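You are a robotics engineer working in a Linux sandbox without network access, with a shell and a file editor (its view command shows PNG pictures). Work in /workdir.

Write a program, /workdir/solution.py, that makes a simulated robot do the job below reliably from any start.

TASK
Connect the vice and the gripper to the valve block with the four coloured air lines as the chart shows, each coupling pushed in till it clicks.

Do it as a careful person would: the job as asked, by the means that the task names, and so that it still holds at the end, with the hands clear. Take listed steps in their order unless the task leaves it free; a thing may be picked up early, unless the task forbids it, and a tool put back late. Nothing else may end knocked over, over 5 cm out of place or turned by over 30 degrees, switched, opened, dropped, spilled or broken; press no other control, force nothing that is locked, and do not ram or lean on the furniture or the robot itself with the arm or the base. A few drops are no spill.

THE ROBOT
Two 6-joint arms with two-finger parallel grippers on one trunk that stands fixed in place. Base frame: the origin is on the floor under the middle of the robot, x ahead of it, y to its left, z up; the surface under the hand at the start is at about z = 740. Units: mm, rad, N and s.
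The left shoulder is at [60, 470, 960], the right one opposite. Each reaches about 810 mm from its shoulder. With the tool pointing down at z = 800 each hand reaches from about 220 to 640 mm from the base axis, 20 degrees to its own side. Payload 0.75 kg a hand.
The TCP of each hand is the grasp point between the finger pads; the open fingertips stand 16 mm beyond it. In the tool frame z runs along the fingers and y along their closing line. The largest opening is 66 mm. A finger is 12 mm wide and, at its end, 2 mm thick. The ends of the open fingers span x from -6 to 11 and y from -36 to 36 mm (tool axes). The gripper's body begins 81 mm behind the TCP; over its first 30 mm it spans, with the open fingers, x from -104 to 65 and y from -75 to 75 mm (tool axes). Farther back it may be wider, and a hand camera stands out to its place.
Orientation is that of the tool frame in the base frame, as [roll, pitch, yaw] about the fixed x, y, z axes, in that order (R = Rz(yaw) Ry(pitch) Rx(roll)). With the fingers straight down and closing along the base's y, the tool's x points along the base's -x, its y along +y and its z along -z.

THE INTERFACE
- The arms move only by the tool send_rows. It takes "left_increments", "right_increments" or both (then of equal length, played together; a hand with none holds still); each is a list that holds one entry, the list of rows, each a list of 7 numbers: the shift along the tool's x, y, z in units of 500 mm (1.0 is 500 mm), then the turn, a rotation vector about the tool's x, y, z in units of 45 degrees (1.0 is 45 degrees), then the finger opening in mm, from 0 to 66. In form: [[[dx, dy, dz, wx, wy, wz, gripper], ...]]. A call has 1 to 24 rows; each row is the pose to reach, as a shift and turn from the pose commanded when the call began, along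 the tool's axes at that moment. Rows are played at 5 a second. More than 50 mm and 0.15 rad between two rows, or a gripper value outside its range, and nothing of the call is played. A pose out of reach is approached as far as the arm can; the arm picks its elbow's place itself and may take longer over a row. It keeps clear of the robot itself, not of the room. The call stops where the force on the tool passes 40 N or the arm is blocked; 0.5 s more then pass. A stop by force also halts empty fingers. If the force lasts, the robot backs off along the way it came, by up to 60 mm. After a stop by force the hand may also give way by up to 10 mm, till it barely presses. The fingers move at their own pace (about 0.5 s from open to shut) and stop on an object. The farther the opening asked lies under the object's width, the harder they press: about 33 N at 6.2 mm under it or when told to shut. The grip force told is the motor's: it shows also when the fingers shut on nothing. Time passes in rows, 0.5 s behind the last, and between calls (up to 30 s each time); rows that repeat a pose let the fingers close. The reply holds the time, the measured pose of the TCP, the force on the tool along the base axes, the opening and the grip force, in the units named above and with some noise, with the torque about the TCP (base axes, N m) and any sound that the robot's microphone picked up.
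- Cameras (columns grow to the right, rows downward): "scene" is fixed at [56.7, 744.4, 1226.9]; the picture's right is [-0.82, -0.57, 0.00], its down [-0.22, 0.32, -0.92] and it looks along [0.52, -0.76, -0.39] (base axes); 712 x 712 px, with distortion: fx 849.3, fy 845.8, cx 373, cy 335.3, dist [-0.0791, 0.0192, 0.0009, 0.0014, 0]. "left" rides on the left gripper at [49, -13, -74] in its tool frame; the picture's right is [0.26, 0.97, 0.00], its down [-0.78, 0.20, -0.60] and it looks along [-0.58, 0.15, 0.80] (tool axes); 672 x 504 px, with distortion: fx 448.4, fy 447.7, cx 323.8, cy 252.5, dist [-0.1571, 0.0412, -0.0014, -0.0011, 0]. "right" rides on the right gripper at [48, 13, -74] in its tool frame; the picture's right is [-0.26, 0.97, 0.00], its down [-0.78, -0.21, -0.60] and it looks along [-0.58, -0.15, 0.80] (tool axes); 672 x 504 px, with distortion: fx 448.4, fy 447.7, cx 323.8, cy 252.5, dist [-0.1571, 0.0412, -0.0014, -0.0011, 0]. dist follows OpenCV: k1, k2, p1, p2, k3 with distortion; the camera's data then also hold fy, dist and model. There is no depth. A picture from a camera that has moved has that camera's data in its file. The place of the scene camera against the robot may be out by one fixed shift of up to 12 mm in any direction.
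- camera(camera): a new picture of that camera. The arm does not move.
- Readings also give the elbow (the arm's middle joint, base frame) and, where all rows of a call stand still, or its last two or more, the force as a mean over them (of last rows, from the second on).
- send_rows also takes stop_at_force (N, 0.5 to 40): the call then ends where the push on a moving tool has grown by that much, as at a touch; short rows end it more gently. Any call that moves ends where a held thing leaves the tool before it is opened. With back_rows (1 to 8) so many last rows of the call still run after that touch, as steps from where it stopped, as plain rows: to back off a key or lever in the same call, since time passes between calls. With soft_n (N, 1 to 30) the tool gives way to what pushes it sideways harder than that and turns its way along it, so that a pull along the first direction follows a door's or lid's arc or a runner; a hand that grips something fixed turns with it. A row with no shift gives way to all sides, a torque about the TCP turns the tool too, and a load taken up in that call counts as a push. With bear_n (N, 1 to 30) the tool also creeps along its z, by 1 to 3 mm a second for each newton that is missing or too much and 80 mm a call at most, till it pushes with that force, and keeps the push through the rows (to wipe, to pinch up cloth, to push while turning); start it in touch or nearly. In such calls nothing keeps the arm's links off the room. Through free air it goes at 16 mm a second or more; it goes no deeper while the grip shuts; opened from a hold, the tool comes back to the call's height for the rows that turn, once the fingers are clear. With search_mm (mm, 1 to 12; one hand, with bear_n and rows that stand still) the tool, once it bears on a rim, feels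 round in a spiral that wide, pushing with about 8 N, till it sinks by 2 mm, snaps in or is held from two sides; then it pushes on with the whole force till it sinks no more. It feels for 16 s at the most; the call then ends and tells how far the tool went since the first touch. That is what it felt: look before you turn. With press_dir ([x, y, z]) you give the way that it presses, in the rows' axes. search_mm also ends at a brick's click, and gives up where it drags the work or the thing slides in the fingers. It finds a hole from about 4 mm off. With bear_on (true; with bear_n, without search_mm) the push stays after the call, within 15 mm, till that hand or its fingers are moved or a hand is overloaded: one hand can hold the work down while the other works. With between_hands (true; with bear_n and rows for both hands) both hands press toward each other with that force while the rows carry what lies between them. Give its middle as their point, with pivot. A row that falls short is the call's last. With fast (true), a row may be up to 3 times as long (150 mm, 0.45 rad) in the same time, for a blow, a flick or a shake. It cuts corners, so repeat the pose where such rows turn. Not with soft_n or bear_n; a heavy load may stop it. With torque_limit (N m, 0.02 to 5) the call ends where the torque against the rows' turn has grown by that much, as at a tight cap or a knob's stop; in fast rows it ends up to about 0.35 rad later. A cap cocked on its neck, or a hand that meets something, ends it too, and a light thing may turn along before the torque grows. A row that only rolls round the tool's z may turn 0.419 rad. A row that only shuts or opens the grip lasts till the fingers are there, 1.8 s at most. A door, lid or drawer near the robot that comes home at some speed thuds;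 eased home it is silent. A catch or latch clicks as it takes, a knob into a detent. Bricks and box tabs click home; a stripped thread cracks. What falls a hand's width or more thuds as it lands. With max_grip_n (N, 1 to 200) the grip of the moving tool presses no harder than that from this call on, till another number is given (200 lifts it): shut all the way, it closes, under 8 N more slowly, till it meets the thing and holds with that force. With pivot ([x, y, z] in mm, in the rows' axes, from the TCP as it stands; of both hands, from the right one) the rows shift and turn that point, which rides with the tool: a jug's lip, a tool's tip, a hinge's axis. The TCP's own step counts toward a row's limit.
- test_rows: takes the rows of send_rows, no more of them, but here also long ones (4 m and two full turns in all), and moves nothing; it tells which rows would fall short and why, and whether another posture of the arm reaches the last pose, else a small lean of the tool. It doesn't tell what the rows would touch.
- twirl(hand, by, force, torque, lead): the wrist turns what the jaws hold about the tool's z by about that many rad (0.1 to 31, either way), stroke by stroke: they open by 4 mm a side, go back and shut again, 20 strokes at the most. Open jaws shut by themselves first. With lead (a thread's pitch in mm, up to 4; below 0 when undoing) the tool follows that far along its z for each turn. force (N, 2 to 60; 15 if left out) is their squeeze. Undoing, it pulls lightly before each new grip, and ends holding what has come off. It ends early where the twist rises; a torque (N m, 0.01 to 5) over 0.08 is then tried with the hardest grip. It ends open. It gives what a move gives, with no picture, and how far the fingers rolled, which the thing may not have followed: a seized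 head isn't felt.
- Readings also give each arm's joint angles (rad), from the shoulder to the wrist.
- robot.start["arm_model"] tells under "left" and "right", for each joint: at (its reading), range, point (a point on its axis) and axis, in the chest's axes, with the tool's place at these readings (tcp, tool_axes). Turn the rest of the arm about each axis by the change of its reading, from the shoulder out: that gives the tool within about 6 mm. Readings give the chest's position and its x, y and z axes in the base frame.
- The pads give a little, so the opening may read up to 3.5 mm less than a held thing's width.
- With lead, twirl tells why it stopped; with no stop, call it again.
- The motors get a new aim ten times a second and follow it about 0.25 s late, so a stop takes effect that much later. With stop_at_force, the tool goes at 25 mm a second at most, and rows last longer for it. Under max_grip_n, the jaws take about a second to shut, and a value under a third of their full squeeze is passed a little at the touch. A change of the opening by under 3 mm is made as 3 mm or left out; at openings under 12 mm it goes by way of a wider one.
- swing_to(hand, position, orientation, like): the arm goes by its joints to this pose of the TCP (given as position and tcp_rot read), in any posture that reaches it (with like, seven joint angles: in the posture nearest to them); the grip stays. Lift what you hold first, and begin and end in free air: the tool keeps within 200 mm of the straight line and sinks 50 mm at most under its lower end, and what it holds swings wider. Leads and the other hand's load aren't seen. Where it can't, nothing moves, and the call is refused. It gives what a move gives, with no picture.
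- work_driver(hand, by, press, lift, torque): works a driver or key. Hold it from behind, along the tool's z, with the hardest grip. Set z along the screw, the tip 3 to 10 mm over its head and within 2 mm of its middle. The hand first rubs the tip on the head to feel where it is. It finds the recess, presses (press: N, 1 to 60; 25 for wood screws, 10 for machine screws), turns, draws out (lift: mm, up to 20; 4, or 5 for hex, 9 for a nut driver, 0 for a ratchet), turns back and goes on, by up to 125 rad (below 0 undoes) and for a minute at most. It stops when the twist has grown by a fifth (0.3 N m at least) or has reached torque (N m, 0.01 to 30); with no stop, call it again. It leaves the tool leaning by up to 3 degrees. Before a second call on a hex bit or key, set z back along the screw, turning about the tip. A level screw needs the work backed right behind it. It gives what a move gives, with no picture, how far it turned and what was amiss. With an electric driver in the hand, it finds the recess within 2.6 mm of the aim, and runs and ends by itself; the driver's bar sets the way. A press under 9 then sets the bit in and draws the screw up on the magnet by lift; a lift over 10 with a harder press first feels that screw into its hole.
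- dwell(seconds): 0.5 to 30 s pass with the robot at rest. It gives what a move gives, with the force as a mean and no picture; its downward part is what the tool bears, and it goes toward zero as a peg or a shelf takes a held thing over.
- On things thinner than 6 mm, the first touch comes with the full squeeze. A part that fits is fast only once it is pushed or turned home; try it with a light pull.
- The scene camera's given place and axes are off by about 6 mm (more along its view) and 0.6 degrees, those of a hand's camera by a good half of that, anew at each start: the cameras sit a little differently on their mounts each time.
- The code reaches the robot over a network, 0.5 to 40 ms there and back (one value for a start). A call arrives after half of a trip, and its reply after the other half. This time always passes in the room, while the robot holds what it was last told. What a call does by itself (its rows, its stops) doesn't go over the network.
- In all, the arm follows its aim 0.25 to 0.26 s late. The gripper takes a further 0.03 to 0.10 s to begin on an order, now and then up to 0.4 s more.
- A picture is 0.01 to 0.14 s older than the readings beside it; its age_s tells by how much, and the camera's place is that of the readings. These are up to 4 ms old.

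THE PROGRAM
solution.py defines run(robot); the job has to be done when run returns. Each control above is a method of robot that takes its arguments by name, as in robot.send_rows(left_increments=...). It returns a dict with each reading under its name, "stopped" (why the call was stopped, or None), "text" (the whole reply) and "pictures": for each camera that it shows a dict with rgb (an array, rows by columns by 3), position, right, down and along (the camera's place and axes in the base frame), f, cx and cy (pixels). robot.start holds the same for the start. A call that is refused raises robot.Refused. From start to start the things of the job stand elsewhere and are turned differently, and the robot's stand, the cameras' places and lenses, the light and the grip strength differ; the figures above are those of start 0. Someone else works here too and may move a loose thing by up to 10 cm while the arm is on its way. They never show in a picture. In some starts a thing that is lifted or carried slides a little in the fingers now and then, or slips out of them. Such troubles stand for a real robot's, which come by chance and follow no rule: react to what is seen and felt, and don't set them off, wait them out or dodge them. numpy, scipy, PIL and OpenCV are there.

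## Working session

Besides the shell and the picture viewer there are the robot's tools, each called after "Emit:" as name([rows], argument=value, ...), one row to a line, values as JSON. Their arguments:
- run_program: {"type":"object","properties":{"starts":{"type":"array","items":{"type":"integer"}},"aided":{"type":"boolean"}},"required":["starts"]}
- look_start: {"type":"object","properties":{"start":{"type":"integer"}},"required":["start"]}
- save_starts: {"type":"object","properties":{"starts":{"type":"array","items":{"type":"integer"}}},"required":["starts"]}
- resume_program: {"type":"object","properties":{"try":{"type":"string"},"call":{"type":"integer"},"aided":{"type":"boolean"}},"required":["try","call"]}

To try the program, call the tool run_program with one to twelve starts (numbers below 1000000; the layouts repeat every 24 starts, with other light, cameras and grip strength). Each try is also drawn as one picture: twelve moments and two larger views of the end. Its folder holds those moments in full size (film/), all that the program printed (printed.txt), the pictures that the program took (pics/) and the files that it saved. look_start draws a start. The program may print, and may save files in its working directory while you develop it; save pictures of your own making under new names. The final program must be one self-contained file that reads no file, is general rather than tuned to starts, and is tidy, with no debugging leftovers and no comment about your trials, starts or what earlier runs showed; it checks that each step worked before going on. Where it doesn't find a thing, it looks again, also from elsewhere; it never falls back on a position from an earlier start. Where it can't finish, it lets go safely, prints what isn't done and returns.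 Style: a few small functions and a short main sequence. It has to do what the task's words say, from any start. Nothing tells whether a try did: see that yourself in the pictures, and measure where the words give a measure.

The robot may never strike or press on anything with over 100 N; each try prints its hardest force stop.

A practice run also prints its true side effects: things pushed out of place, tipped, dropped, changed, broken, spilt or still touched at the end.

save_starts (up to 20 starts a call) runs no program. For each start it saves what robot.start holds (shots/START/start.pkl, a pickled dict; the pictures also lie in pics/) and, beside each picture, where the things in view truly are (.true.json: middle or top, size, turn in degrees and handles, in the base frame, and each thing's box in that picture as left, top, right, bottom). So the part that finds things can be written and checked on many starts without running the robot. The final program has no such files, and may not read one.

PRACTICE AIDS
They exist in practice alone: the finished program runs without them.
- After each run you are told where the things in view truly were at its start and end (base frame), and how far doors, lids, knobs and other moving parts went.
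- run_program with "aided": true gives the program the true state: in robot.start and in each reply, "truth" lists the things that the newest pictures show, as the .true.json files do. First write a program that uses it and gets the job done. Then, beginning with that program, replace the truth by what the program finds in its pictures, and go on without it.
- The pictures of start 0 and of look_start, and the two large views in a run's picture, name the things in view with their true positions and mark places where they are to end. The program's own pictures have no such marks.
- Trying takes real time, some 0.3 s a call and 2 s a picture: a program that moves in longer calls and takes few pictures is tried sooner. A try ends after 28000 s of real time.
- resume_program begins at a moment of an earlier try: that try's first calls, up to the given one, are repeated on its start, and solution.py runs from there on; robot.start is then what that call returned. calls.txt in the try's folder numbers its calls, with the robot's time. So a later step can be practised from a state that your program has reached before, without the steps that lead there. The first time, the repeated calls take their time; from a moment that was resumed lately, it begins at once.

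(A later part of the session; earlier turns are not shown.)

View /workdir/v/a.png

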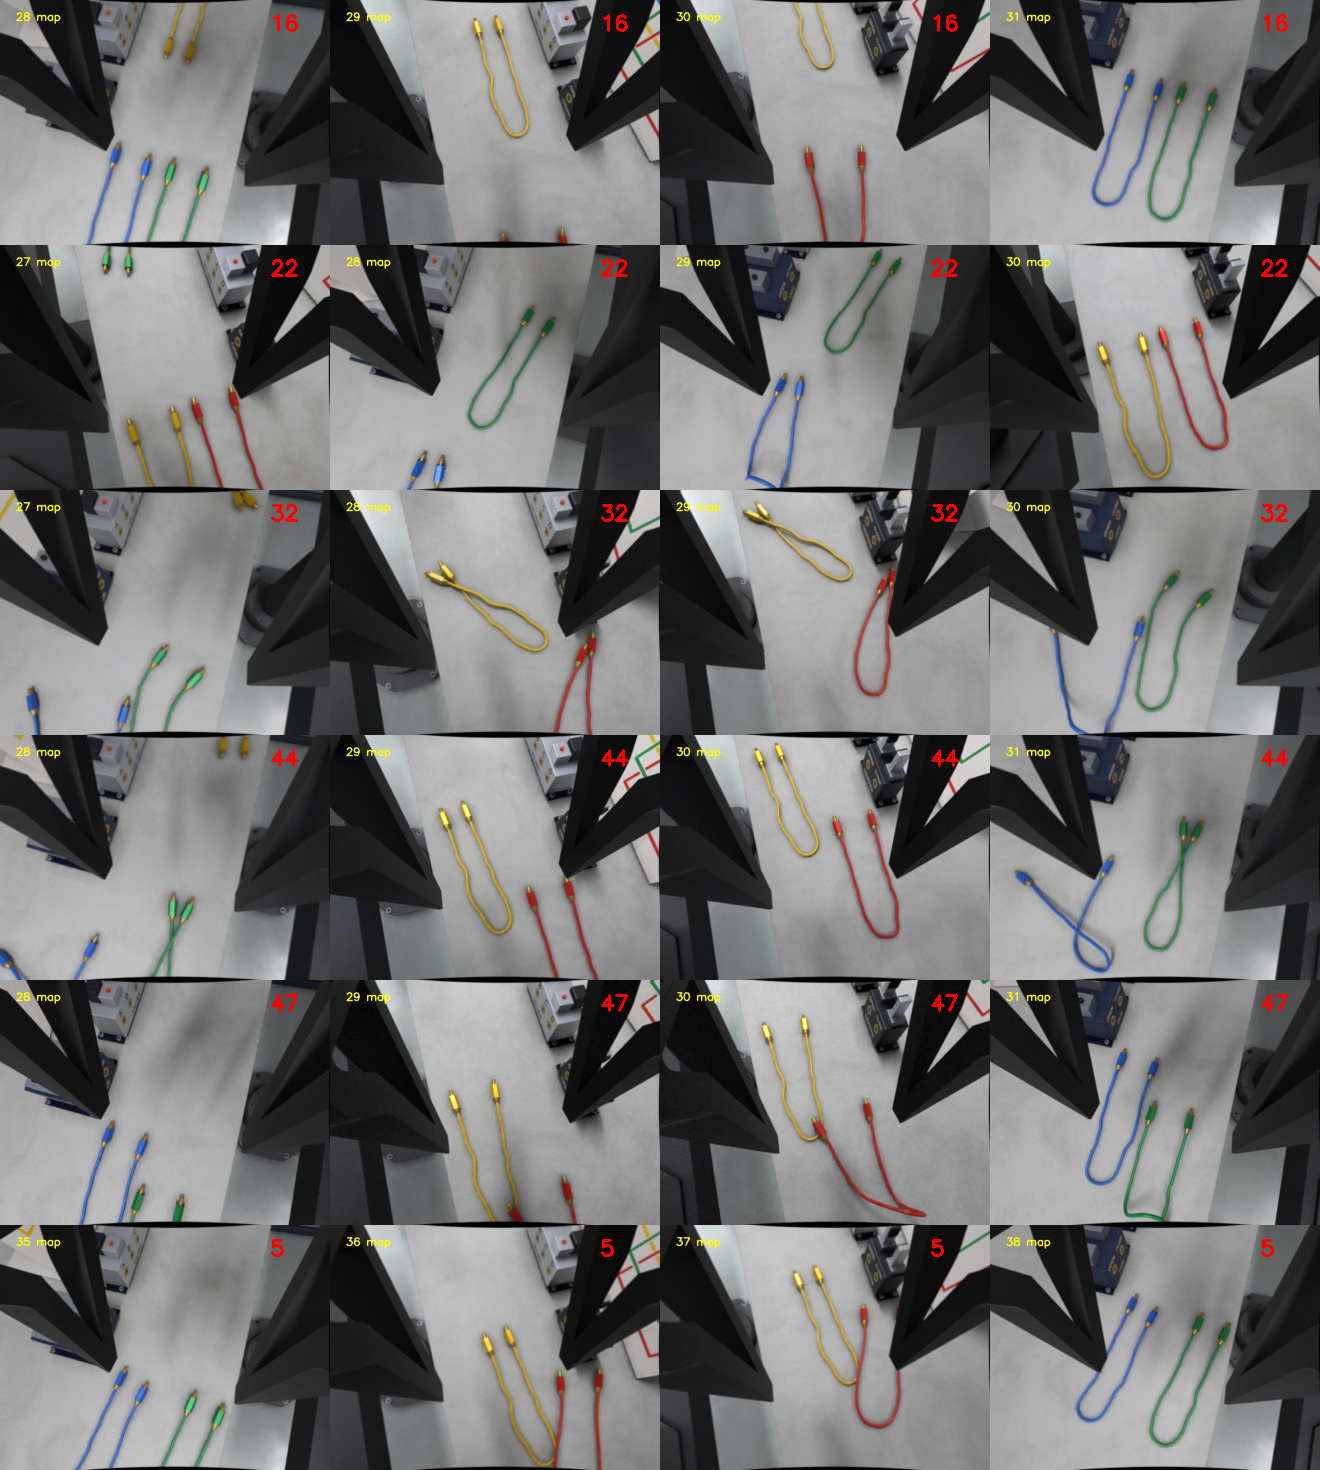

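```bash
cd /workdir && wc -l dev/p*.py && cat dev/p4_job.py
```

```text
  396 dev/p1_vision.py
  155 dev/p2_arm.py
   82 dev/p3_survey.py
  669 dev/p4_job.py
    7 dev/p9_dbg.py
 1309 total


# ---------------------------------------------------------------- room for the hand

# Boxes as (low corner, high corner): the blocks with what stands on them (row frame), the robot's own platform (base frame).
BLOCKS = [((0, 150, -43), (120, 252, 32)), ((10, 155, 32), (110, 247, 57)), ((0, -81, -43), (60, 81, 27)),
          ((12, -62, 27), (70, 62, 57)), ((0, -245, -43), (60, -157, 27)), ((12, -235, 27), (45, -167, 87))]
PLATFORM = [((-300, -600, 770), (160, 600, 833))]
BENCH_DEPTH = 275.0  # from the ports to the bench's near edge
OPEN, WIDE, SHUT_ON_HEXAGON = 28.0, 66.0, 15.0
PAD = np.array([2.5, 0.0, 8.0])  # the place between the pads that takes a coupling's axis (tool frame)
LEAN, GRIP_AT = 18.0, -6.0
LONGEST_LEVER = 515.0  # an arm cannot push firmly along a line that passes farther from its shoulder
SEATED_DEPTH, DETENT_DEPTH = TIP - HEX_FRONT, 8.0

# Where an end may be gripped: place along it, turn of the hand, cost. A cost under 1 means that it can be plugged so.
END_GRIPS = [(GRIP_AT + shift, 0, abs(shift) / 40) for shift in (0, -3, 6)] + [(-3, 180, 1.0)]
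END_GRIPS += [(along, turn, 1.0 + abs(along) / 200) for along in (19, -27, -40, -52) for turn in (0, 180)]
HOSE_GRIPS = [(0, 0, 0.0), (0, 180, 0.0)]
FINGER_PATH = np.array([(x, side * y, z) for x in (-6, -2, 3, 7, 11) for y in (13.5, 16.5) for z in (13, 8, 0, -12, -24) for side in (-1, 1)])


def hand_points(opening):
    """Points on the hand's outside (tool frame), the fingertips' corners first."""
    sections = [((-6, 11), 2, 16), ((-11, 15), 7, 0), ((-16, 20), 12, -15), ((-20, 24), 17, -32), ((-25, 28), 20, -48), ((-20, 22), 20, -65)]
    fingers = [(x, side * (opening / 2 + thick), z) for xs, thick, z in sections for x in xs for side in (-1, 1)]
    rail = [(x, y, -78) for x in (-20, 20) for y in (-75, -55, 55, 75)]
    cameras = [(x, y, z) for x, z in ((45, -80), (64, -74), (-70, -110), (-108, -100)) for y in (-24, 24)]
    return np.array(fingers + rail + cameras, float)


FINGERTIPS = hand_points(SHUT_ON_HEXAGON)[:4]


def gap_to(boxes, points):
    low, high = np.array(boxes, float).transpose(1, 0, 2)
    return np.maximum(low - points[:, None], points[:, None] - high).max(2).min()


def under_bench(tool, thing):
    """How far the fingertips would go under the bench, whose height is taken from the thing that lies on it."""
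    return max(BENCH_Z + np.clip(thing.pos[2] - LYING_Z, -4, 1.5) - (tool @ FINGERTIPS)[:, 2].min(), 0)


def grip_pose(coupling, along=GRIP_AT, turn=0, lean=LEAN, roll=0):
    """The tool around a lying coupling or hose, with the fingertips no lower than the bench."""
    coupling = coupling.shifted(UP * (HOSE_Z - LYING_Z) * (along < TAIL - 5))
    tool = coupling @ tool_pose((along, 0, 0), turn, lean, roll) @ Pose(-PAD)
    return tool.shifted(tool.rot[:, 2] * under_bench(tool, coupling) / tool.rot[2, 2])


PLAIN_HOLD = grip_pose(Pose((0, 0, LYING_Z))).inverse() @ Pose((0, 0, LYING_Z))


def backed_off(tool, by):
    return tool @ Pose((0, 0, -by))


def at_port(port, held, depth, roll):
    """The tool's pose that holds the nipple so deep in the port."""
    return port @ Pose.of((depth - TIP, 0, 0), roll=roll) @ held.inverse()


def distance(a, b):
    return np.linalg.norm(a.pos - b.pos)


class Job:
    """What is known of the work: where the ports are, which line goes where, what is done and what was last seen."""

    def __init__(self, arms, row, wiring):
        self.arms, self.row, self.wiring = arms, row, wiring
        self.seated, self.tried, self.views, self.last_arm = set(), [], [], arms[0]

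    def port(self, index):
        return port_of(self.row, index)

    def free_ports(self, colour):
        return [index for index in self.wiring[colour] if index not in self.seated]

    def plugged(self, colour):
        """The poses of the line's ends that sit in their ports."""
        return [self.port(index) @ Pose((-HEX_FRONT, 0, 0)) for index in self.wiring[colour] if index in self.seated]

    def tries_near(self, pose, within):
        return sum(distance(pose, other) < within for other in self.tried)

    def use(self, arm):
        """Gets the other arm out of the way."""
        self.last_arm = arm
        park(next(other for other in self.arms if other is not arm))

    def room(self, tool, opening=OPEN):
        """How far the hand stays from the blocks, the seated couplings and the platform."""
        plugs = [((-50, PORT_Y[index] - 8, -60), (0, PORT_Y[index] + 8, 8)) for index in self.seated]
        points = tool @ hand_points(opening)
        return min(gap_to(BLOCKS + plugs, self.row.inverse() @ points), gap_to(PLATFORM, points) - 8)

    def roll_for(self, arm, index, held=None):
        """The least roll about the port's axis with which the arm can plug it, or None."""
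        margin = 8 if held else 14
        if abs((self.port(index).inverse() @ arm.shoulder)[1]) > LONGEST_LEVER:
            return None
        for roll in -arm.sign * np.arange(0, 43 if held else 37, 6):
            tool = at_port(self.port(index), held or PLAIN_HOLD, 7, roll)
            if arm.reaches(tool, margin) and self.room(tool) > 2:
                return roll
        return None

    def grips(self, arm, thing, places=END_GRIPS):
        """The arm's ways to take a lying thing, as (cost, tool pose, whether it can be plugged so)."""
        found = []
        for (along, turn, cost), lean, roll in product(places, (LEAN, 10, 25), (0, -12, 12, -24, 24)):
            tool = grip_pose(thing, along, turn, lean, roll)
            if arm.reaches(tool, 4) and arm.reaches(tool.shifted(UP * 100)) and min(self.room(tool), self.room(tool, 0)) > 6:
                extra = abs(lean - LEAN) / 50 + abs(roll) / 100 + 0.4 * self.tries_near(tool, 7)
                found.append((cost + extra, tool, cost < 1))
        return found


# ---------------------------------------------------------------- looking over the bench

# Places from which a hand looks down on the bench: back, aside, up, heading, lean (row frame, left arm's signs).
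OVERVIEWS = [(185, 250, 280, -88, -24), (185, 420, 280, -88, -24), (240, 150, 230, -50, -20), (130, 320, 260, -15, -20)]
MAP_STEP = 2.5


def overviews(job):
    """Takes one overview after another, with the last used arm first, and yields each."""
    job.views = []
    for back, aside, up, heading, lean in OVERVIEWS:
        for arm in sorted(job.arms, key=lambda arm: arm is not job.last_arm):
            poses = [tool_pose(job.row @ (-back, (aside + more) * arm.sign, up), job.row.heading + heading * arm.sign, lean) for more in (0, 40, 80)]
            for pose in [pose for pose in poses if arm.reaches(pose)][:1]:
                job.use(arm)
                arm.opening = WIDE
                rise_to(arm, pose)
                job.views.append(with_bare(arm.look(), 6))
                yield job.views[-1][0]


def look_all_over(job):
    """Renews the overviews of both halves of the bench."""
    list(islice(overviews(job), 4))
    [trace("pic", "map", view, [], []) for view, _ in job.views]  #DBG


def line_map(job, colour):
    """Where the overviews show a line on the bench: all its points, and poses along its bare hose."""
    xs, ys = np.arange(-BENCH_DEPTH - 20, -8, MAP_STEP), np.arange(-640, 640, MAP_STEP)
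    grid = job.row @ np.stack(np.meshgrid(xs, ys, [HOSE_Z - PORT_Z], indexing="ij"), -1)[:, :, 0]
    steepness = np.array([unit(view.camera.pos - grid)[..., 2] * (view.sample(view.val, grid) > 0.3) for view, _ in job.views])
    paints = np.array([view.sample(view.paint[colour], grid) for view, _ in job.views])
    mask = (np.take_along_axis(paints, steepness.argmax(0)[None], 0)[0] > 0.5) & (steepness.max(0) > 0.6)
    labels, _ = ndimage.label(ndimage.binary_dilation(mask, iterations=3))
    mask &= np.bincount(labels[mask], minlength=labels.max() + 1)[labels] > 60
    points, hose = grid[mask], []
    for point in points[::6]:
        around = points[np.linalg.norm(points - point, axis=1) < 17]
        spreads, axes = np.linalg.eigh(np.cov(around[:, :2].T)) if len(around) > 14 else (None, None)
        if axes is not None and spreads[0] < 9 and spreads[1] > 55:
            hose.append(Pose.of(around.mean(0), heading_of(axes[:, 1])))
    return points, hose


def loose_couplings(job, view, colour, middle, radius):
    """The couplings around a point that are neither plugged nor part of the blocks or the chart, as (pose, likeness)."""
    def is_loose(pose):
        x, y, _ = job.row.inverse() @ pose.pos
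        ray = unit(pose.pos - view.camera.pos)
        on_plug = any(np.linalg.norm(np.cross(end.pos - view.camera.pos, ray)) < 16 for end in job.plugged(colour))
        return x < (-8 if abs(y) < 260 else 90) and ray[2] < -0.5 and not on_plug
    return [(pose, score) for pose, score in level_couplings(view, colour, middle, radius) if score > 0.6 and is_loose(pose)]


def has_outline(view, colour, pose, score):
    """Whether the picture's edges bear out a likeness. It takes more for yellow, whose hose is as yellow as brass."""
    _, share = fit_outline(view, pose, lambda trial: coupling_outline(view, colour, trial), (3, 3, 3, 10, 4, 4), (4, 2))
    return score + share > (1.52 if colour == "yellow" else 1.28)


def find_ends(job, colour):
    """The line's loose ends. Looks from more places until it is sure of them all."""
    wanted, seen, ends = len(job.free_ports(colour)), [], []
    for view in overviews(job):
        found = loose_couplings(job, view, colour, np.r_[view.camera.pos[:2], LYING_Z], 330)
        found = [(pose, score) for pose, score in found if has_outline(view, colour, pose, score)]
        trace("pic", "over", view, [f[0] for f in found], [], [(p.pos.round().tolist(), round(p.heading), round(float(s), 2)) for p, s in found])  #DBG
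        seen += [(score - 0.08 * job.tries_near(pose, 20), pose) for pose, score in found]
        ends = []
        for score, pose in sorted(seen, key=lambda item: -item[0]):
            if len(ends) < wanted and all(np.any(np.abs(other.inverse() @ pose.pos) > (36, 14, 50)) for _, other in ends):
                ends.append((score, pose))
        if len(ends) == wanted and ends[-1][0] > 0.84 - 0.03 * len(job.views):
            break
    return [pose for _, pose in ends]


# ---------------------------------------------------------------- taking and laying down

def see_lying(view, colour, guesses):
    """The exact pose of a lying or propped coupling, from the guess that fits the picture best, or None."""
    fits = []
    for guess in guesses:
        likeliest, _ = best_nearby(view, colour, guess, np.arange(-6, 7, 2), np.arange(-4.5, 5, 1.5), (-4, 0, 4), (-6, 0, 6), (-14, 0, 14))
        for start in (likeliest, guess):
            if all(share < 0.9 for _, share in fits):
                fits.append(fit_coupling(view, colour, start, (3, 3, 4, 10, 6, 4)))
    trace("pic", "lying", view, [f[0] for f in fits], [], *[x for f in fits for x in f])  #DBG
    pose, share = max(fits, key=lambda fit: fit[1], default=(None, 0))
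    if share < 0.55:
        return None
    pitch = -np.degrees(np.arcsin(pose.axis[2]))
    return Pose.of(pose.pos, pose.heading, pitch if abs(pitch) > 5 else 0)


def inspect(job, arm, colour, guess):
    """Brings the hand's camera close over a coupling. Returns the picture and the coupling's exact pose, or None."""
    heading = min(job.grips(arm, guess), key=lambda grip: grip[0])[1].heading + 180
    tools = [tool_pose(Pose.of(guess.pos, heading) @ (-back, 0, up), heading, lean, roll)
             for up, roll, (back, lean) in product((95, 120, 150), (0, -15, 15), ((45, 8), (20, -5), (0, -15), (60, 20)))]
    tool = next((tool for tool in tools if arm.reaches(tool) and job.room(tool, WIDE) > 10), None)
    if not tool or not arm.move(tool.shifted(UP * 30), tool):
        return None, None
    view = arm.look()
    found = [seen for lift in (0, 15, 30) for seen in loose_couplings(job, view, colour, guess.pos + UP * lift, 60)]
    found.sort(key=lambda seen: np.linalg.norm((seen[0].pos - guess.pos)[:2]) / 150 - seen[1])
    return view, see_lying(view, colour, [pose for pose, _ in found[:2]] + [guess])


def close_on(arm, tool):
    """Goes down to a grip, or until the fingertips touch, and shuts the fingers. Tells whether they hold something of a line's size."""
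    for gap in (10, 4, 1):
        if not arm.move(backed_off(tool, gap), pace=6):
            return False
        if arm.force[2] > 9:
            arm.ease()
            break
    arm.grip(0)
    trace("gripped", arm.width, arm.grasp)  #DBG
    return 2 < arm.width < 19


def pick(job, arm, colour, guess):
    """Takes hold of a line's end and lifts it. Returns the coupling's pose in the tool frame and whether that is fit to plug."""
    view, coupling = inspect(job, arm, colour, guess)
    grips = job.grips(arm, coupling) if coupling else []
    job.tried.append(guess)
    if not grips:
        return None, False
    views = job.views + [with_bare(view, 1)]
    costs = [cost + 8 * crowding(views, tool @ FINGER_PATH).mean() for cost, tool, _ in grips]
    _, tool, fit_to_plug = grips[int(np.argmin(costs))]
    held = tool.inverse() @ coupling
    trace("grip", min(costs), grips[int(np.argmin(costs))][0], fit_to_plug, held, 'best plug', min([c for c, g in zip(costs, grips) if g[2]], default=9))  #DBG
    job.tried[-1] = tool
    arm.opening = OPEN
    arm.move(backed_off(tool, 45).shifted(UP * 40), backed_off(tool, 45), backed_off(tool, 22), pace=15)
    if fit_to_plug:
        coupling = see_lying(arm.look(), colour, [coupling])
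        if not coupling:
            return None, False
        tool = coupling @ held.inverse()
        tool = tool.shifted(UP * under_bench(tool, coupling))
    if not close_on(arm, tool):
        return None, False
    held = arm.pose.inverse() @ coupling
    fit_to_plug &= 12 < arm.width < 17
    lifted = arm.move(backed_off(arm.pose, 25), backed_off(arm.pose, 25).shifted(UP * 65), pace=15)
    return (held, fit_to_plug) if lifted and arm.width > 2 else (None, False)


def let_go(arm):
    """Opens the fingers a little and draws them back."""
    arm.grip(OPEN)
    arm.move(backed_off(arm.pose, 45), pace=15)


def lay_down(arm, tool):
    """Lowers what the hand holds at the tool's place until the fingertips are at the bench, and lets go."""
    tool = tool.shifted(UP * (BENCH_Z + 2 - (tool @ FINGERTIPS)[:, 2].min()))
    if arm.move(tool.shifted(UP * 70), pace=20):
        arm.move(tool.shifted(UP * 15), tool, pace=12)
    let_go(arm)


def put_down(job, arm, colour, index, held):
    """Lays the held end on a bare spot from where an arm can take it to its port."""
    here, others = arm.pose @ held, [other for other in COLOURS if other != colour]
    takers = [taker for taker in job.arms if job.roll_for(taker, index) is not None]
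    lanes = [PORT_Y[port] for port in job.wiring[colour] if port != index]
< truncated lines 299-356 >
...those points of a line that lie farthest from its side of the bench, which is where its ends are."""
    asides = side * (job.row.inverse() @ points)[:, 1]
    return points[asides < asides.min() + 50].mean(0)


def pull_aside(job, colour, side, lane):
    """Moves a line by its bend until it lies clear of the stretch in front of the ports. Tells whether it had to.

    A line that touches another may be caught in it, so it is peeled off the bench and carried hanging."""
    points, hose = line_map(job, colour)
    if not hose or (side * (job.row.inverse() @ points)[:, 1]).min() > CLEAR_OF_PORTS - 25:
        return False
    ends = ends_of(job, points, side)
    others = np.vstack([line_map(job, other)[0] for other in COLOURS if other != colour])
    length = max(np.linalg.norm(spot.pos - ends) for spot in hose)

    def in_lane(spot, share, height):
        aside = CLEAR_OF_PORTS + 25 + share * np.linalg.norm(spot.pos - ends)
        return Pose.of(job.row @ (-lane, side * aside, HOSE_Z + height - PORT_Z), spot.heading + 90 * side - heading_of(spot.pos - ends))

    def dragging(spot):
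        return [spot.shifted(UP * 25), in_lane(spot, 1, 25), in_lane(spot, 1, 6)]

    def hanging(spot):
        peeling = [spot.shifted((ends - spot.pos) * share + UP * HANGING * height) for share, height in ((0.05, 0.3), (0.22, 0.7), (0.4, 1))]
        return peeling + [in_lane(spot, share, HANGING * height) for share, height in ((0.35, 1), (0.4, 0.85), (0.6, 0.65), (0.9, 0.3), (1, 0.02))]

    caught = np.sum(cdist(points, others) < 6) > 5
    ways = [hanging, dragging] if caught else [dragging]
    return any(haul(job, hose, lambda spot: (length - np.linalg.norm(spot.pos - ends)) / 40, way) for way in ways)


def make_room(job):
    """Pulls all lines but the first aside, so that each can later be laid over the finished ones. Returns the lines' order."""
    look_all_over(job)
    lines = {colour: line_map(job, colour)[0] for colour in COLOURS}
    lines = {colour: points if len(points) else job.row @ [(-BENCH_DEPTH, 1, 0)] for colour, points in lines.items()}
    sides = {colour: np.sign((job.row.inverse() @ points)[:, 1].mean()) for colour, points in lines.items()}
    backs = {colour: -(job.row.inverse() @ ends_of(job, points, sides[colour]))[0] for colour, points in lines.items()}
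    order = sorted(COLOURS, key=lambda colour: min(sides[colour] * job.port(index).pos[1] for index in job.wiring[colour]))
    trace("ORDER", order, backs)  #DBG
    for _ in range(3):
        moved = False
        for colour in sorted(order[1:], key=backs.get):
            nearer = any(sides[other] == sides[colour] and backs[other] < backs[colour] for other in COLOURS)
            if pull_aside(job, colour, sides[colour], LANES[nearer]):
                moved = True
                look_all_over(job)
        if not moved:
            break
    return [(colour, sides[colour]) for colour in order]


def bring_out(job, colour):
    """Takes a hose near its loose end and drags that to a clear place, for an end that is hemmed in, hidden or over the edge."""
    look_all_over(job)
    points, hose = line_map(job, colour)
    if not hose:
        return
    anchor, points = next(iter(job.plugged(colour)), job.row).pos, points[::3]
    hops = cdist(points, points)
    along = dijkstra(hops * (1 + (hops / 25) ** 4), indices=cdist([anchor], points).argmin())
    end = points[along.argmax()]
    others = [other for other in COLOURS if other != colour]

    def crowded(place):
        trail = np.linspace(place, (place + end) / 2, 12)[:, None] + lathe([(0, 0), (0, 20)], 6)[:, [1, 2, 0]]
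        return crowding(job.views, trail, others).mean()
    places = [job.row @ (-back, y, HOSE_Z - PORT_Z) for back, y in product((100, 150, 200), range(-450, 451, 50))]
    places = [place for place in places if 150 < np.linalg.norm(place - anchor) < 400]
    places.sort(key=lambda place: abs(np.linalg.norm(place - end) - 260) / 200 + 8 * crowded(place) + 0.5 * job.tries_near(Pose(place), 60))

    def rest(spot):
        return along.max() - along[cdist([spot.pos], points).argmin()]

    def way_to(place):
        def way_of(spot):
            goal = Pose.of(place, spot.heading + heading_of(end - place) - heading_of(end - spot.pos))
            return [spot.shifted(UP * 110), goal.shifted(UP * 110), goal.shifted(UP * 6)]
        return way_of
    hose = [spot for spot in hose if rest(spot) > 40]
    trace("BRING", end, along.max(), places[0])  #DBG
    for place in places[:12]:
        if haul(job, hose, lambda spot: abs(rest(spot) - 80) / 100, way_to(place)):
            job.tried.append(Pose(place))
            return


# ---------------------------------------------------------------- plugging

# A cocked coupling jams, so it is pushed at several small tilts: force, pitch, heading.
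ROCKING = [(20, -1.5, 0), (21, -3, 0), (21, 1, 1.5), (22, -1, 0), (23, -3, 0), (22, 1, -1.5), (24, -1, 0), (25, -3, 0)]


def see_held(arm, view, colour, held):
    """The held coupling's pose in the tool frame as the picture shows it, or None, also if it sits too near the fingertips."""
    spread, shifts = (3, 2, 3, 15, 6, 2), (np.arange(-12, 12.1, 1.5), (-2, 0, 2), np.arange(-6, 6.1, 1.5))
    pose, share = fit_coupling(view, colour, arm.pose @ held, spread)
    if share < 0.85:
        guess, _ = best_nearby(view, colour, arm.pose @ held, *shifts, pitches=range(-24, 25, 6))
        pose, share = max((pose, share), fit_coupling(view, colour, guess, spread), key=lambda fit: fit[1])
    seen = arm.pose.inverse() @ pose
    trace("pic", "held", view, [pose], [], seen, share)  #DBG
    at_pads = seen.pos + seen.axis * (PAD[0] - seen.pos[0]) / seen.axis[0]
    if share < 0.55 or at_pads[2] > 18.3:
        return None
    across = unit(np.cross(np.cross(seen.axis, (0, 1, 0)), seen.axis))
    return Pose(seen.pos, np.c_[seen.axis, across, np.cross(seen.axis, across)])


def see_port(view, port, coupling):
    """The port's pose, corrected by its ring as seen past the held coupling."""
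    hidden = [hull_of(view, coupling, part) for part in (NIPPLE, HEXAGON)]
    seen, share = fit_outline(view, port, lambda trial: ring_outline(view, trial, [0], hidden), (3, 3, 3, 0.1, 0.1, 0.1), (12, 6, 3, 2))
    trace("pic", "ring", view, [coupling], [seen], seen.pos - port.pos, share)  #DBG
    return seen if share > 0.45 else port


def tip_in(port, arm, held):
    """Where the nipple's tip is in the port's frame."""
    return port.inverse() @ (arm.pose @ held @ (TIP, 0, 0))


def feel_in(arm, port, held):
    """Presses lightly along the port's axis. Tells whether the nipple went into the hole."""
    for force in (5, 10, 14, 16):
        arm.press(arm.pose @ held.pos, port.axis, force)
        depth = tip_in(port, arm, held)[0]
        trace("tip", force, tip_in(port, arm, held))  #DBG
        trace("truth", arm, port)  #DBG
        if arm.clicked or (force > 12 and depth > 5):
            return True
        if force > 8 and depth < 2.5:
            break
    arm.ease()
    return False


def push_home(arm, port, held, more, rocking=ROCKING):
    """Pushes firmly and rocks the coupling a little about its nipple, until it clicks or slides in the fingers. Then eases off."""
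    start, nipple = arm.pose, arm.pose @ held @ (TIP - 4, 0, 0)
    for force, pitch, heading in rocking:
        if arm.clicked or arm.width < 5.8 or (arm.pose.pos - start.pos) @ port.axis > 8:
            break
        pivot = arm.pose @ held @ (TIP - 4, 0, 0)
        rocked = Pose.of(nipple + port.axis * ((pivot - nipple) @ port.axis), heading, pitch) @ start.shifted(-nipple)
        arm.press(pivot, port.axis, force + more, rocked)
        trace("tip", 'push', f"{force + more}/{pitch}/{heading}", tip_in(port, arm, held))  #DBG
        trace("truth", arm, port)  #DBG
    arm.ease()


def insert(job, arm, colour, index, held):
    """Steers the held coupling into a port. Returns the port's and the coupling's poses as seen, and whether it went in."""
    port = job.port(index)
    for attempt in range(4):
        roll = job.roll_for(arm, index, held)
        if roll is None:
            break
        start = at_port(port, held, -45, roll)
        arm.move(*[start.shifted(UP * 60)] * (attempt == 0), start, at_port(port, held, -32, roll), pace=20)
        view = arm.look()
        seen = see_held(arm, view, colour, held) if arm.width > 10 else None
        held = seen or held
        roll = job.roll_for(arm, index, held)
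        if not seen or roll is None:
            break
        port = see_port(view, port, arm.pose @ held)
        for depth in (-20, -11, -5, 0, 3):
            aside = port.rot @ (tip_in(port, arm, held) * (0, 0.3, 0.3)) * (depth > -10)
            arm.move(at_port(port, held, depth, roll).shifted(aside), pace=5)
            trace("tip", tip_in(port, arm, held))  #DBG
            if depth == -11:
                port = see_port(arm.look(), port, arm.pose @ held)
        if arm.width > 10 and feel_in(arm, port, held):
            return port, held, True
        arm.move(arm.pose.shifted(-12 * port.axis), pace=5)
    return port, held, False


def take_ferrule(arm, port):
    """Shifts the grip on a half-inserted coupling to behind its hexagon, past which the fingers cannot slide."""
    coupling = port @ Pose((DETENT_DEPTH - TIP, 0, 0))
    tool = Pose(coupling @ (-26, 0, 0), arm.pose.rot) @ Pose(-PAD)
    arm.grip(OPEN - 4)
    arm.move(tool.shifted(-6 * port.axis), pace=6)
    arm.move(tool, pace=3)
    arm.grip(0)
    trace("regrip", arm.width)  #DBG
    return arm.pose.inverse() @ coupling


def plug(job, arm, colour, index, held):
    """Takes the held coupling to its port and pushes it in until it clicks; failing that, lays it down again."""
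    arm.clicked = False
    port, held, entered = insert(job, arm, colour, index, held)
    if entered:
        push_home(arm, port, held, 0)
        for more in (2, 6):
            if not arm.clicked:
                held = take_ferrule(arm, port)
                push_home(arm, port, held, more)
    trace("PLUG", colour, PORTS[index], arm.clicked)  #DBG
    if arm.clicked:
        job.seated.add(index)
        job.tried = []
    if arm.clicked or arm.width < 2:
        let_go(arm)
    else:
        arm.move(arm.pose.shifted(-40 * port.axis), arm.pose.shifted(UP * 60 - 40 * port.axis), pace=10)
        put_down(job, arm, colour, index, held)


def confirm(job, index):
    """Takes a seated coupling once more and pushes it home, in case its hose was tugged. If it has come out, it counts as loose."""
    port = job.port(index)
    arm = min(job.arms, key=lambda arm: distance(Pose(arm.shoulder), port))
    roll = job.roll_for(arm, index)
    trace("CONFIRM", arm.side, PORTS[index], roll)  #DBG
    if roll is None:
        return
    tool = at_port(port, PLAIN_HOLD, SEATED_DEPTH - 2, roll)
    job.use(arm)
    arm.opening, arm.clicked = OPEN, False
    rise_to(arm, backed_off(tool, 60))
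    if arm.move(backed_off(tool, 22), pace=15) and close_on(arm, tool) and arm.width > 10:
        push_home(arm, port, PLAIN_HOLD, 0, ROCKING[:4])
    elif arm.width <= 10:
        job.seated.remove(index)
    let_go(arm)


# ---------------------------------------------------------------- the job

def pairings(job, colour, ends):
    """Which end should go to which port, as (cost, end, port), so that the hose keeps its bend and drags the other end least."""
    ports = job.free_ports(colour)
    if len(ports) == 2 and len(ends) == 2 and distance(*ends) > 120:
        ends = sorted(ends, key=lambda end: -end.pos[1])
        return [(distance(job.port(port), other) / 300, end, port) for end, other, port in zip(ends, ends[::-1], ports)]
    found = []
    for end, other in zip(ends, ends[::-1]):
        far = max(ports, key=lambda port: abs(job.port(port).pos[1] - end.pos[1]))
        on_its_side = ((other.inverse() @ end.pos)[1] > 0) == (far == ports[0])
        found.append((0.0 if on_its_side else 0.8, end, far))
    return found


def next_move(job, colour):
    """The (arm, colour, end, port) to work on next, or None if no end can be found and reached."""
    options = []
    for (cost, end, index), arm in product(pairings(job, colour, find_ends(job, colour)), job.arms):
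        grip = min((cost for cost, _, _ in job.grips(arm, end)), default=None)
        if grip is not None:
            handing_on = 0.9 * (job.roll_for(arm, index) is None)
            options.append((cost + grip + handing_on + 0.4 * job.tries_near(end, 25) + arm.stretch(grip_pose(end)) / 1000, (arm, colour, end, index)))
    return min(options, key=lambda option: option[0], default=(0, None))[1]


def work_on(job, arm, colour, end, index):
    """Takes an end and plugs it, or lays it where that can be done next. Tells whether it got hold of it."""
    trace("WORK", arm.side, colour, end, PORTS[index], job.roll_for(arm, index))  #DBG
    job.use(arm)
    held, fit_to_plug = pick(job, arm, colour, end)
    if fit_to_plug and job.roll_for(arm, index, held) is not None:
        plug(job, arm, colour, index, held)
    elif held:
        put_down(job, arm, colour, index, held)
    else:
        let_go(arm)
    return held is not None


def connect_line(job, colour, side):
    """Works on a line until both ends are in. An end that cannot be found or taken is brought out by its hose."""
    job.last_arm, job.tried, misses = job.arms[int(side < 0)], [], 0
    for _ in range(16):
        if not job.free_ports(colour):
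            return
        trace("state", job, colour, side)  #DBG
        move = next_move(job, colour) if misses < 2 else None
        if move:
            misses = 0 if work_on(job, *move) else misses + 1
        else:
            bring_out(job, colour)
            misses = 0


def connect_all(job):
    """Connects line after line, then makes sure of each coupling, and goes round again for any that is missing."""
    order = make_room(job)
    trace("order", order)  #DBG
    for _ in range(3):
        for colour, side in order:
            connect_line(job, colour, side)
        trace("state", job, None, None)  #DBG
        for index in sorted(job.seated):
            confirm(job, index)
        if len(job.seated) == len(PORTS):
            break


def run(robot):
    arms, job = [Arm(robot, "left"), Arm(robot, "right")], None
    try:
        row = survey(arms)
        wiring = row and read_wiring(arms, row)
        if wiring:
            job = Job(arms, row, wiring)
            trace("state", job, None, None)  #DBG
            connect_all(job)
        else:
            print("The ports or the chart could not be made out.")
    except robot.Refused as refusal:
        print(f"A move was refused: {refusal}")
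        for arm in arms:
            let_go(arm)
    for arm in arms:
        park(arm)
    missing = [name for index, name in enumerate(PORTS) if not job or index not in job.seated]
    print("Not connected: " + ", ".join(missing) if missing else "All eight couplings clicked home.")
```

```bash
cd /workdir && cat dev/p2_arm.py dev/p9_dbg.py dev/mk.sh dev/mkx.sh dev/x7.py
```

```text
# ---------------------------------------------------------------- arms

JOINTS = [0, 1, 3, 4, 5, 6]
PLAY = np.array([0.0015, 0.013, 0.0065, 0.003, 0.0035, 0.0035])  # how far friction makes each joint trail its command
STIFFNESS = np.array([77.0, 260.0, 280.0, 75.0, 160.0, 8.0])  # N m per rad
WAIST_TORQUE = 9.5  # N m
FINGERS_DOWN = np.diag([-1.0, 1.0, -1.0])


def tool_pose(pos, heading, lean, roll=0.0):
    """The tool with its camera behind it, its fingers leaning forward by lean, rolled about the heading."""
    return Pose(pos, Rotation.from_euler("ZXY", [heading, roll, -lean], degrees=True).as_matrix() @ FINGERS_DOWN)


class Arm:
    """One arm. Its poses are true ones: the motors' readings, mended by the bias that the survey finds."""

    def __init__(self, robot, side):
        self.robot, self.side = robot, side
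        self.sign = 1 if side == "left" else -1
        self.model = robot.start["arm_model"][side]
        self.chest = Pose(robot.start["chest position"], np.transpose(robot.start["chest axes"]))
        self.shoulder = self.chest @ self.model["point"][1]
        self.bias, self.camera_shift = np.zeros(6), np.zeros(3)
        self.lead, self.opening, self.clicked = np.zeros(6), 66.0, False
        self.take_reading(robot.start)

    def take_reading(self, reply):
        def value(name):
            return np.array(reply[f"{self.side}_{name}"], float)
        self.read = Pose(value("position"), Rotation.from_euler("xyz", value("tcp_rot")).as_matrix())
        self.joints = self.solve(self.read, value("joint angles")[JOINTS])
        self.width, self.force = float(value("width")), value("force")
        self.stopped, self.text = reply["stopped"], reply["text"]
        self.listen(reply)
        self.grasp, self.t = value("grasp_force"), reply["t"]  #DBG
        self.truth = reply.get("truth")  #DBG

    def listen(self, reply):
        self.clicked |= "snap" in reply["text"] or "click" in reply["text"]

    @property
    def pose(self):
        return self.kinematics(self.joints + self.bias)[0]

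    def look(self):
        reply = self.robot.camera(camera=self.side)
        trace("call")  #DBG
        self.listen(reply)
        view = View(reply["pictures"][self.side])
        self.mount = self.read.inverse() @ view.camera
        view.camera = self.pose @ self.mount.shifted(self.camera_shift)
        return view

    def kinematics(self, joints):
        """The tool's pose and the Jacobian at these joint angles."""
        moved, axes, points = self.chest, [], []
        for joint, angle in zip(JOINTS, joints):
            axis, point = unit(np.array(self.model["axis"][joint])), np.array(self.model["point"][joint])
            axes.append(moved.rot @ axis)
            points.append(moved @ point)
            turn = cv2.Rodrigues(axis * (angle - self.model["at"][joint]))[0]
            moved = moved @ Pose(point - turn @ point, turn)
        tool = moved @ Pose(self.model["tcp"], Rotation.from_matrix(np.transpose(self.model["tool_axes"])).as_matrix())
        return tool, np.vstack([np.cross(axes, tool.pos - points).T, np.transpose(axes)])

    def solve(self, pose, joints):
        """The joint angles near the given ones that put the tool at this pose."""
        weights = np.array([1, 1, 1, 200, 200, 200])
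        for _ in range(3):
            tool, jacobian = self.kinematics(joints)
            jacobian, gap = jacobian * weights[:, None], tool.twist_to(pose) * weights
            joints = joints + np.linalg.solve(jacobian.T @ jacobian + 25 * np.eye(6), jacobian.T @ gap)
        return joints

    def angles_of(self, pose):
        """Heading, roll and lean of a tool pose; the heading is counted the way round that the wrist can turn."""
        heading, roll, pitch = Rotation.from_matrix(pose.rot @ FINGERS_DOWN).as_euler("ZXY", degrees=True)
        outward = heading_of(pose @ (0, 0, -200) - self.shoulder)
        return np.array([outward + (heading - outward + 180) % 360 - 180, roll, -pitch]), outward

    def stretch(self, pose):
        """How far the wrist is from the shoulder in this pose."""
        return np.linalg.norm(pose @ (0, 0, -200) - self.shoulder)

    def reaches(self, pose, margin=0.0):
        (heading, _, _), outward = self.angles_of(pose)
        return 225 < self.stretch(pose) < 592 - margin and abs(heading - outward) < 160 - margin

    def follows(self, *poses):
        """Whether the hand can go through these poses without the wrist having to turn the long way round."""
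        return all(self.reaches(pose) for pose in poses) and np.all(np.abs(np.diff([self.angles_of(pose)[0][0] for pose in poses])) < 180)

    def send(self, commands):
        """Plays joint commands as rows. Tells whether nothing stopped them."""
        way, last = [], self.joints + self.lead
        for command in commands:
            step = self.kinematics(last)[0].twist_to(self.kinematics(command)[0])
            count = 1 + int(max(np.linalg.norm(step[:3]) / 45, np.linalg.norm(step[3:]) / 0.135))
            way += list(np.linspace(last, command, count + 1)[1:])
            last = command
        for part in np.array_split(way, 1 + (len(way) - 1) // 24):
            origin = self.kinematics(self.joints + self.lead)[0].inverse()
            steps = [origin @ self.kinematics(command)[0] for command in part]
            rows = [[*step.pos / 500, *Rotation.from_matrix(step.rot).as_rotvec() / (np.pi / 4), self.opening] for step in steps]
            self.take_reading(self.robot.send_rows(**{f"{self.side}_increments": [np.array(rows).tolist()]}))
            trace("call")  #DBG
            self.lead = np.zeros(6) if "now the measured one" in self.text else part[-1] - self.joints
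            if self.stopped:
                return False
        return True

    def move(self, *targets, pace=30.0):
        """Goes through the targets along straight lines, each joint's command leading it by its play."""
        way, end = [], np.r_[self.pose.pos, self.angles_of(self.pose)[0]]
        for target in targets:
            start, end = end, np.r_[target.pos, self.angles_of(target)[0]]
            count = 1 + int(max(np.linalg.norm((end - start)[:3]) / pace, np.abs(end - start)[3:].sum() / 6))
            way += [start + (end - start) * step / count for step in (*range(1, count), count - 0.25, count)]
        before, joints, lead, commands = self.joints, self.joints, np.clip(self.lead, -PLAY, PLAY), []
        for point in way:
            following = self.solve(tool_pose(point[:3], point[3], point[5], point[4]), joints + self.bias) - self.bias
            lead = lead + ramp(np.abs(following - joints), 0, 0.001) * (PLAY * np.sign(following - joints) - lead)
            joints = following
            commands.append(joints + lead)
        done = self.send(commands)
        if done:
            self.lead = np.where(np.abs(self.joints - before) > 0.004, lead, np.clip(self.lead, -PLAY, PLAY))
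        trace("move", self, targets[-1])  #DBG
        return done

    def grip(self, opening):
        self.opening = float(opening)
        self.send([self.joints + self.lead] * 3)
        self.stopped and trace("move", self, self.pose)  #DBG

    def ease(self):
        """Stops pressing."""
        self.send([self.joints + self.lead / 2] + [self.joints] * 2)
        trace("move", self, self.pose)  #DBG

    def press(self, point, direction, force, pose=None):
        """Presses on a point, from the given pose or as it stands: each soft joint is bent by its own share of the force.

        What the waist cannot give without counting as blocked is made up by pressing a little aslant."""
        tool, jacobian = self.kinematics(self.joints + self.bias)
        ahead, aside = (jacobian.T @ np.r_[way, np.cross(point - tool.pos, way)] / 1000 for way in (direction, np.cross(UP, direction)))
        excess = force * ahead[0] - np.clip(force * ahead[0], -WAIST_TORQUE, WAIST_TORQUE)
        shift, onward = (np.linalg.lstsq(jacobian, twist, rcond=1e-6)[0] for twist in (tool.twist_to(pose or tool), np.r_[direction, 0, 0, 0]))
        play = PLAY * np.clip((shift + onward) / 3e-4, -1, 1)
        command = self.joints + shift + play + (force * ahead - excess * aside / aside[0]) / STIFFNESS
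        self.send([(self.joints + self.lead + command) / 2] + [command] * (3 if pose else 2))
        trace("move", self, self.pose)  #DBG


def trace(kind, *args):
    import sys
    sys.path.insert(0, '/workdir/dev')
    import tracer
    tracer.trace(globals(), kind, *args)
#!/bin/bash
cd /workdir && cat dev/p1_vision.py dev/p2_arm.py dev/p3_survey.py dev/p4_job.py dev/p9_dbg.py > solution.py && python3 -m py_compile solution.py && wc -l solution.py
#!/bin/bash
cd /workdir && cat dev/p1_vision.py dev/p2_arm.py dev/p3_survey.py dev/p4_job.py dev/p9_dbg.py $1 > solution.py && python3 -m py_compile solution.py && wc -l solution.py


def run(robot):
    arms = [Arm(robot, "left"), Arm(robot, "right")]
    row = survey(arms)
    job = Job(arms, row, read_wiring(arms, row))
    trace("state", job, None, None)
    make_room(job)
```

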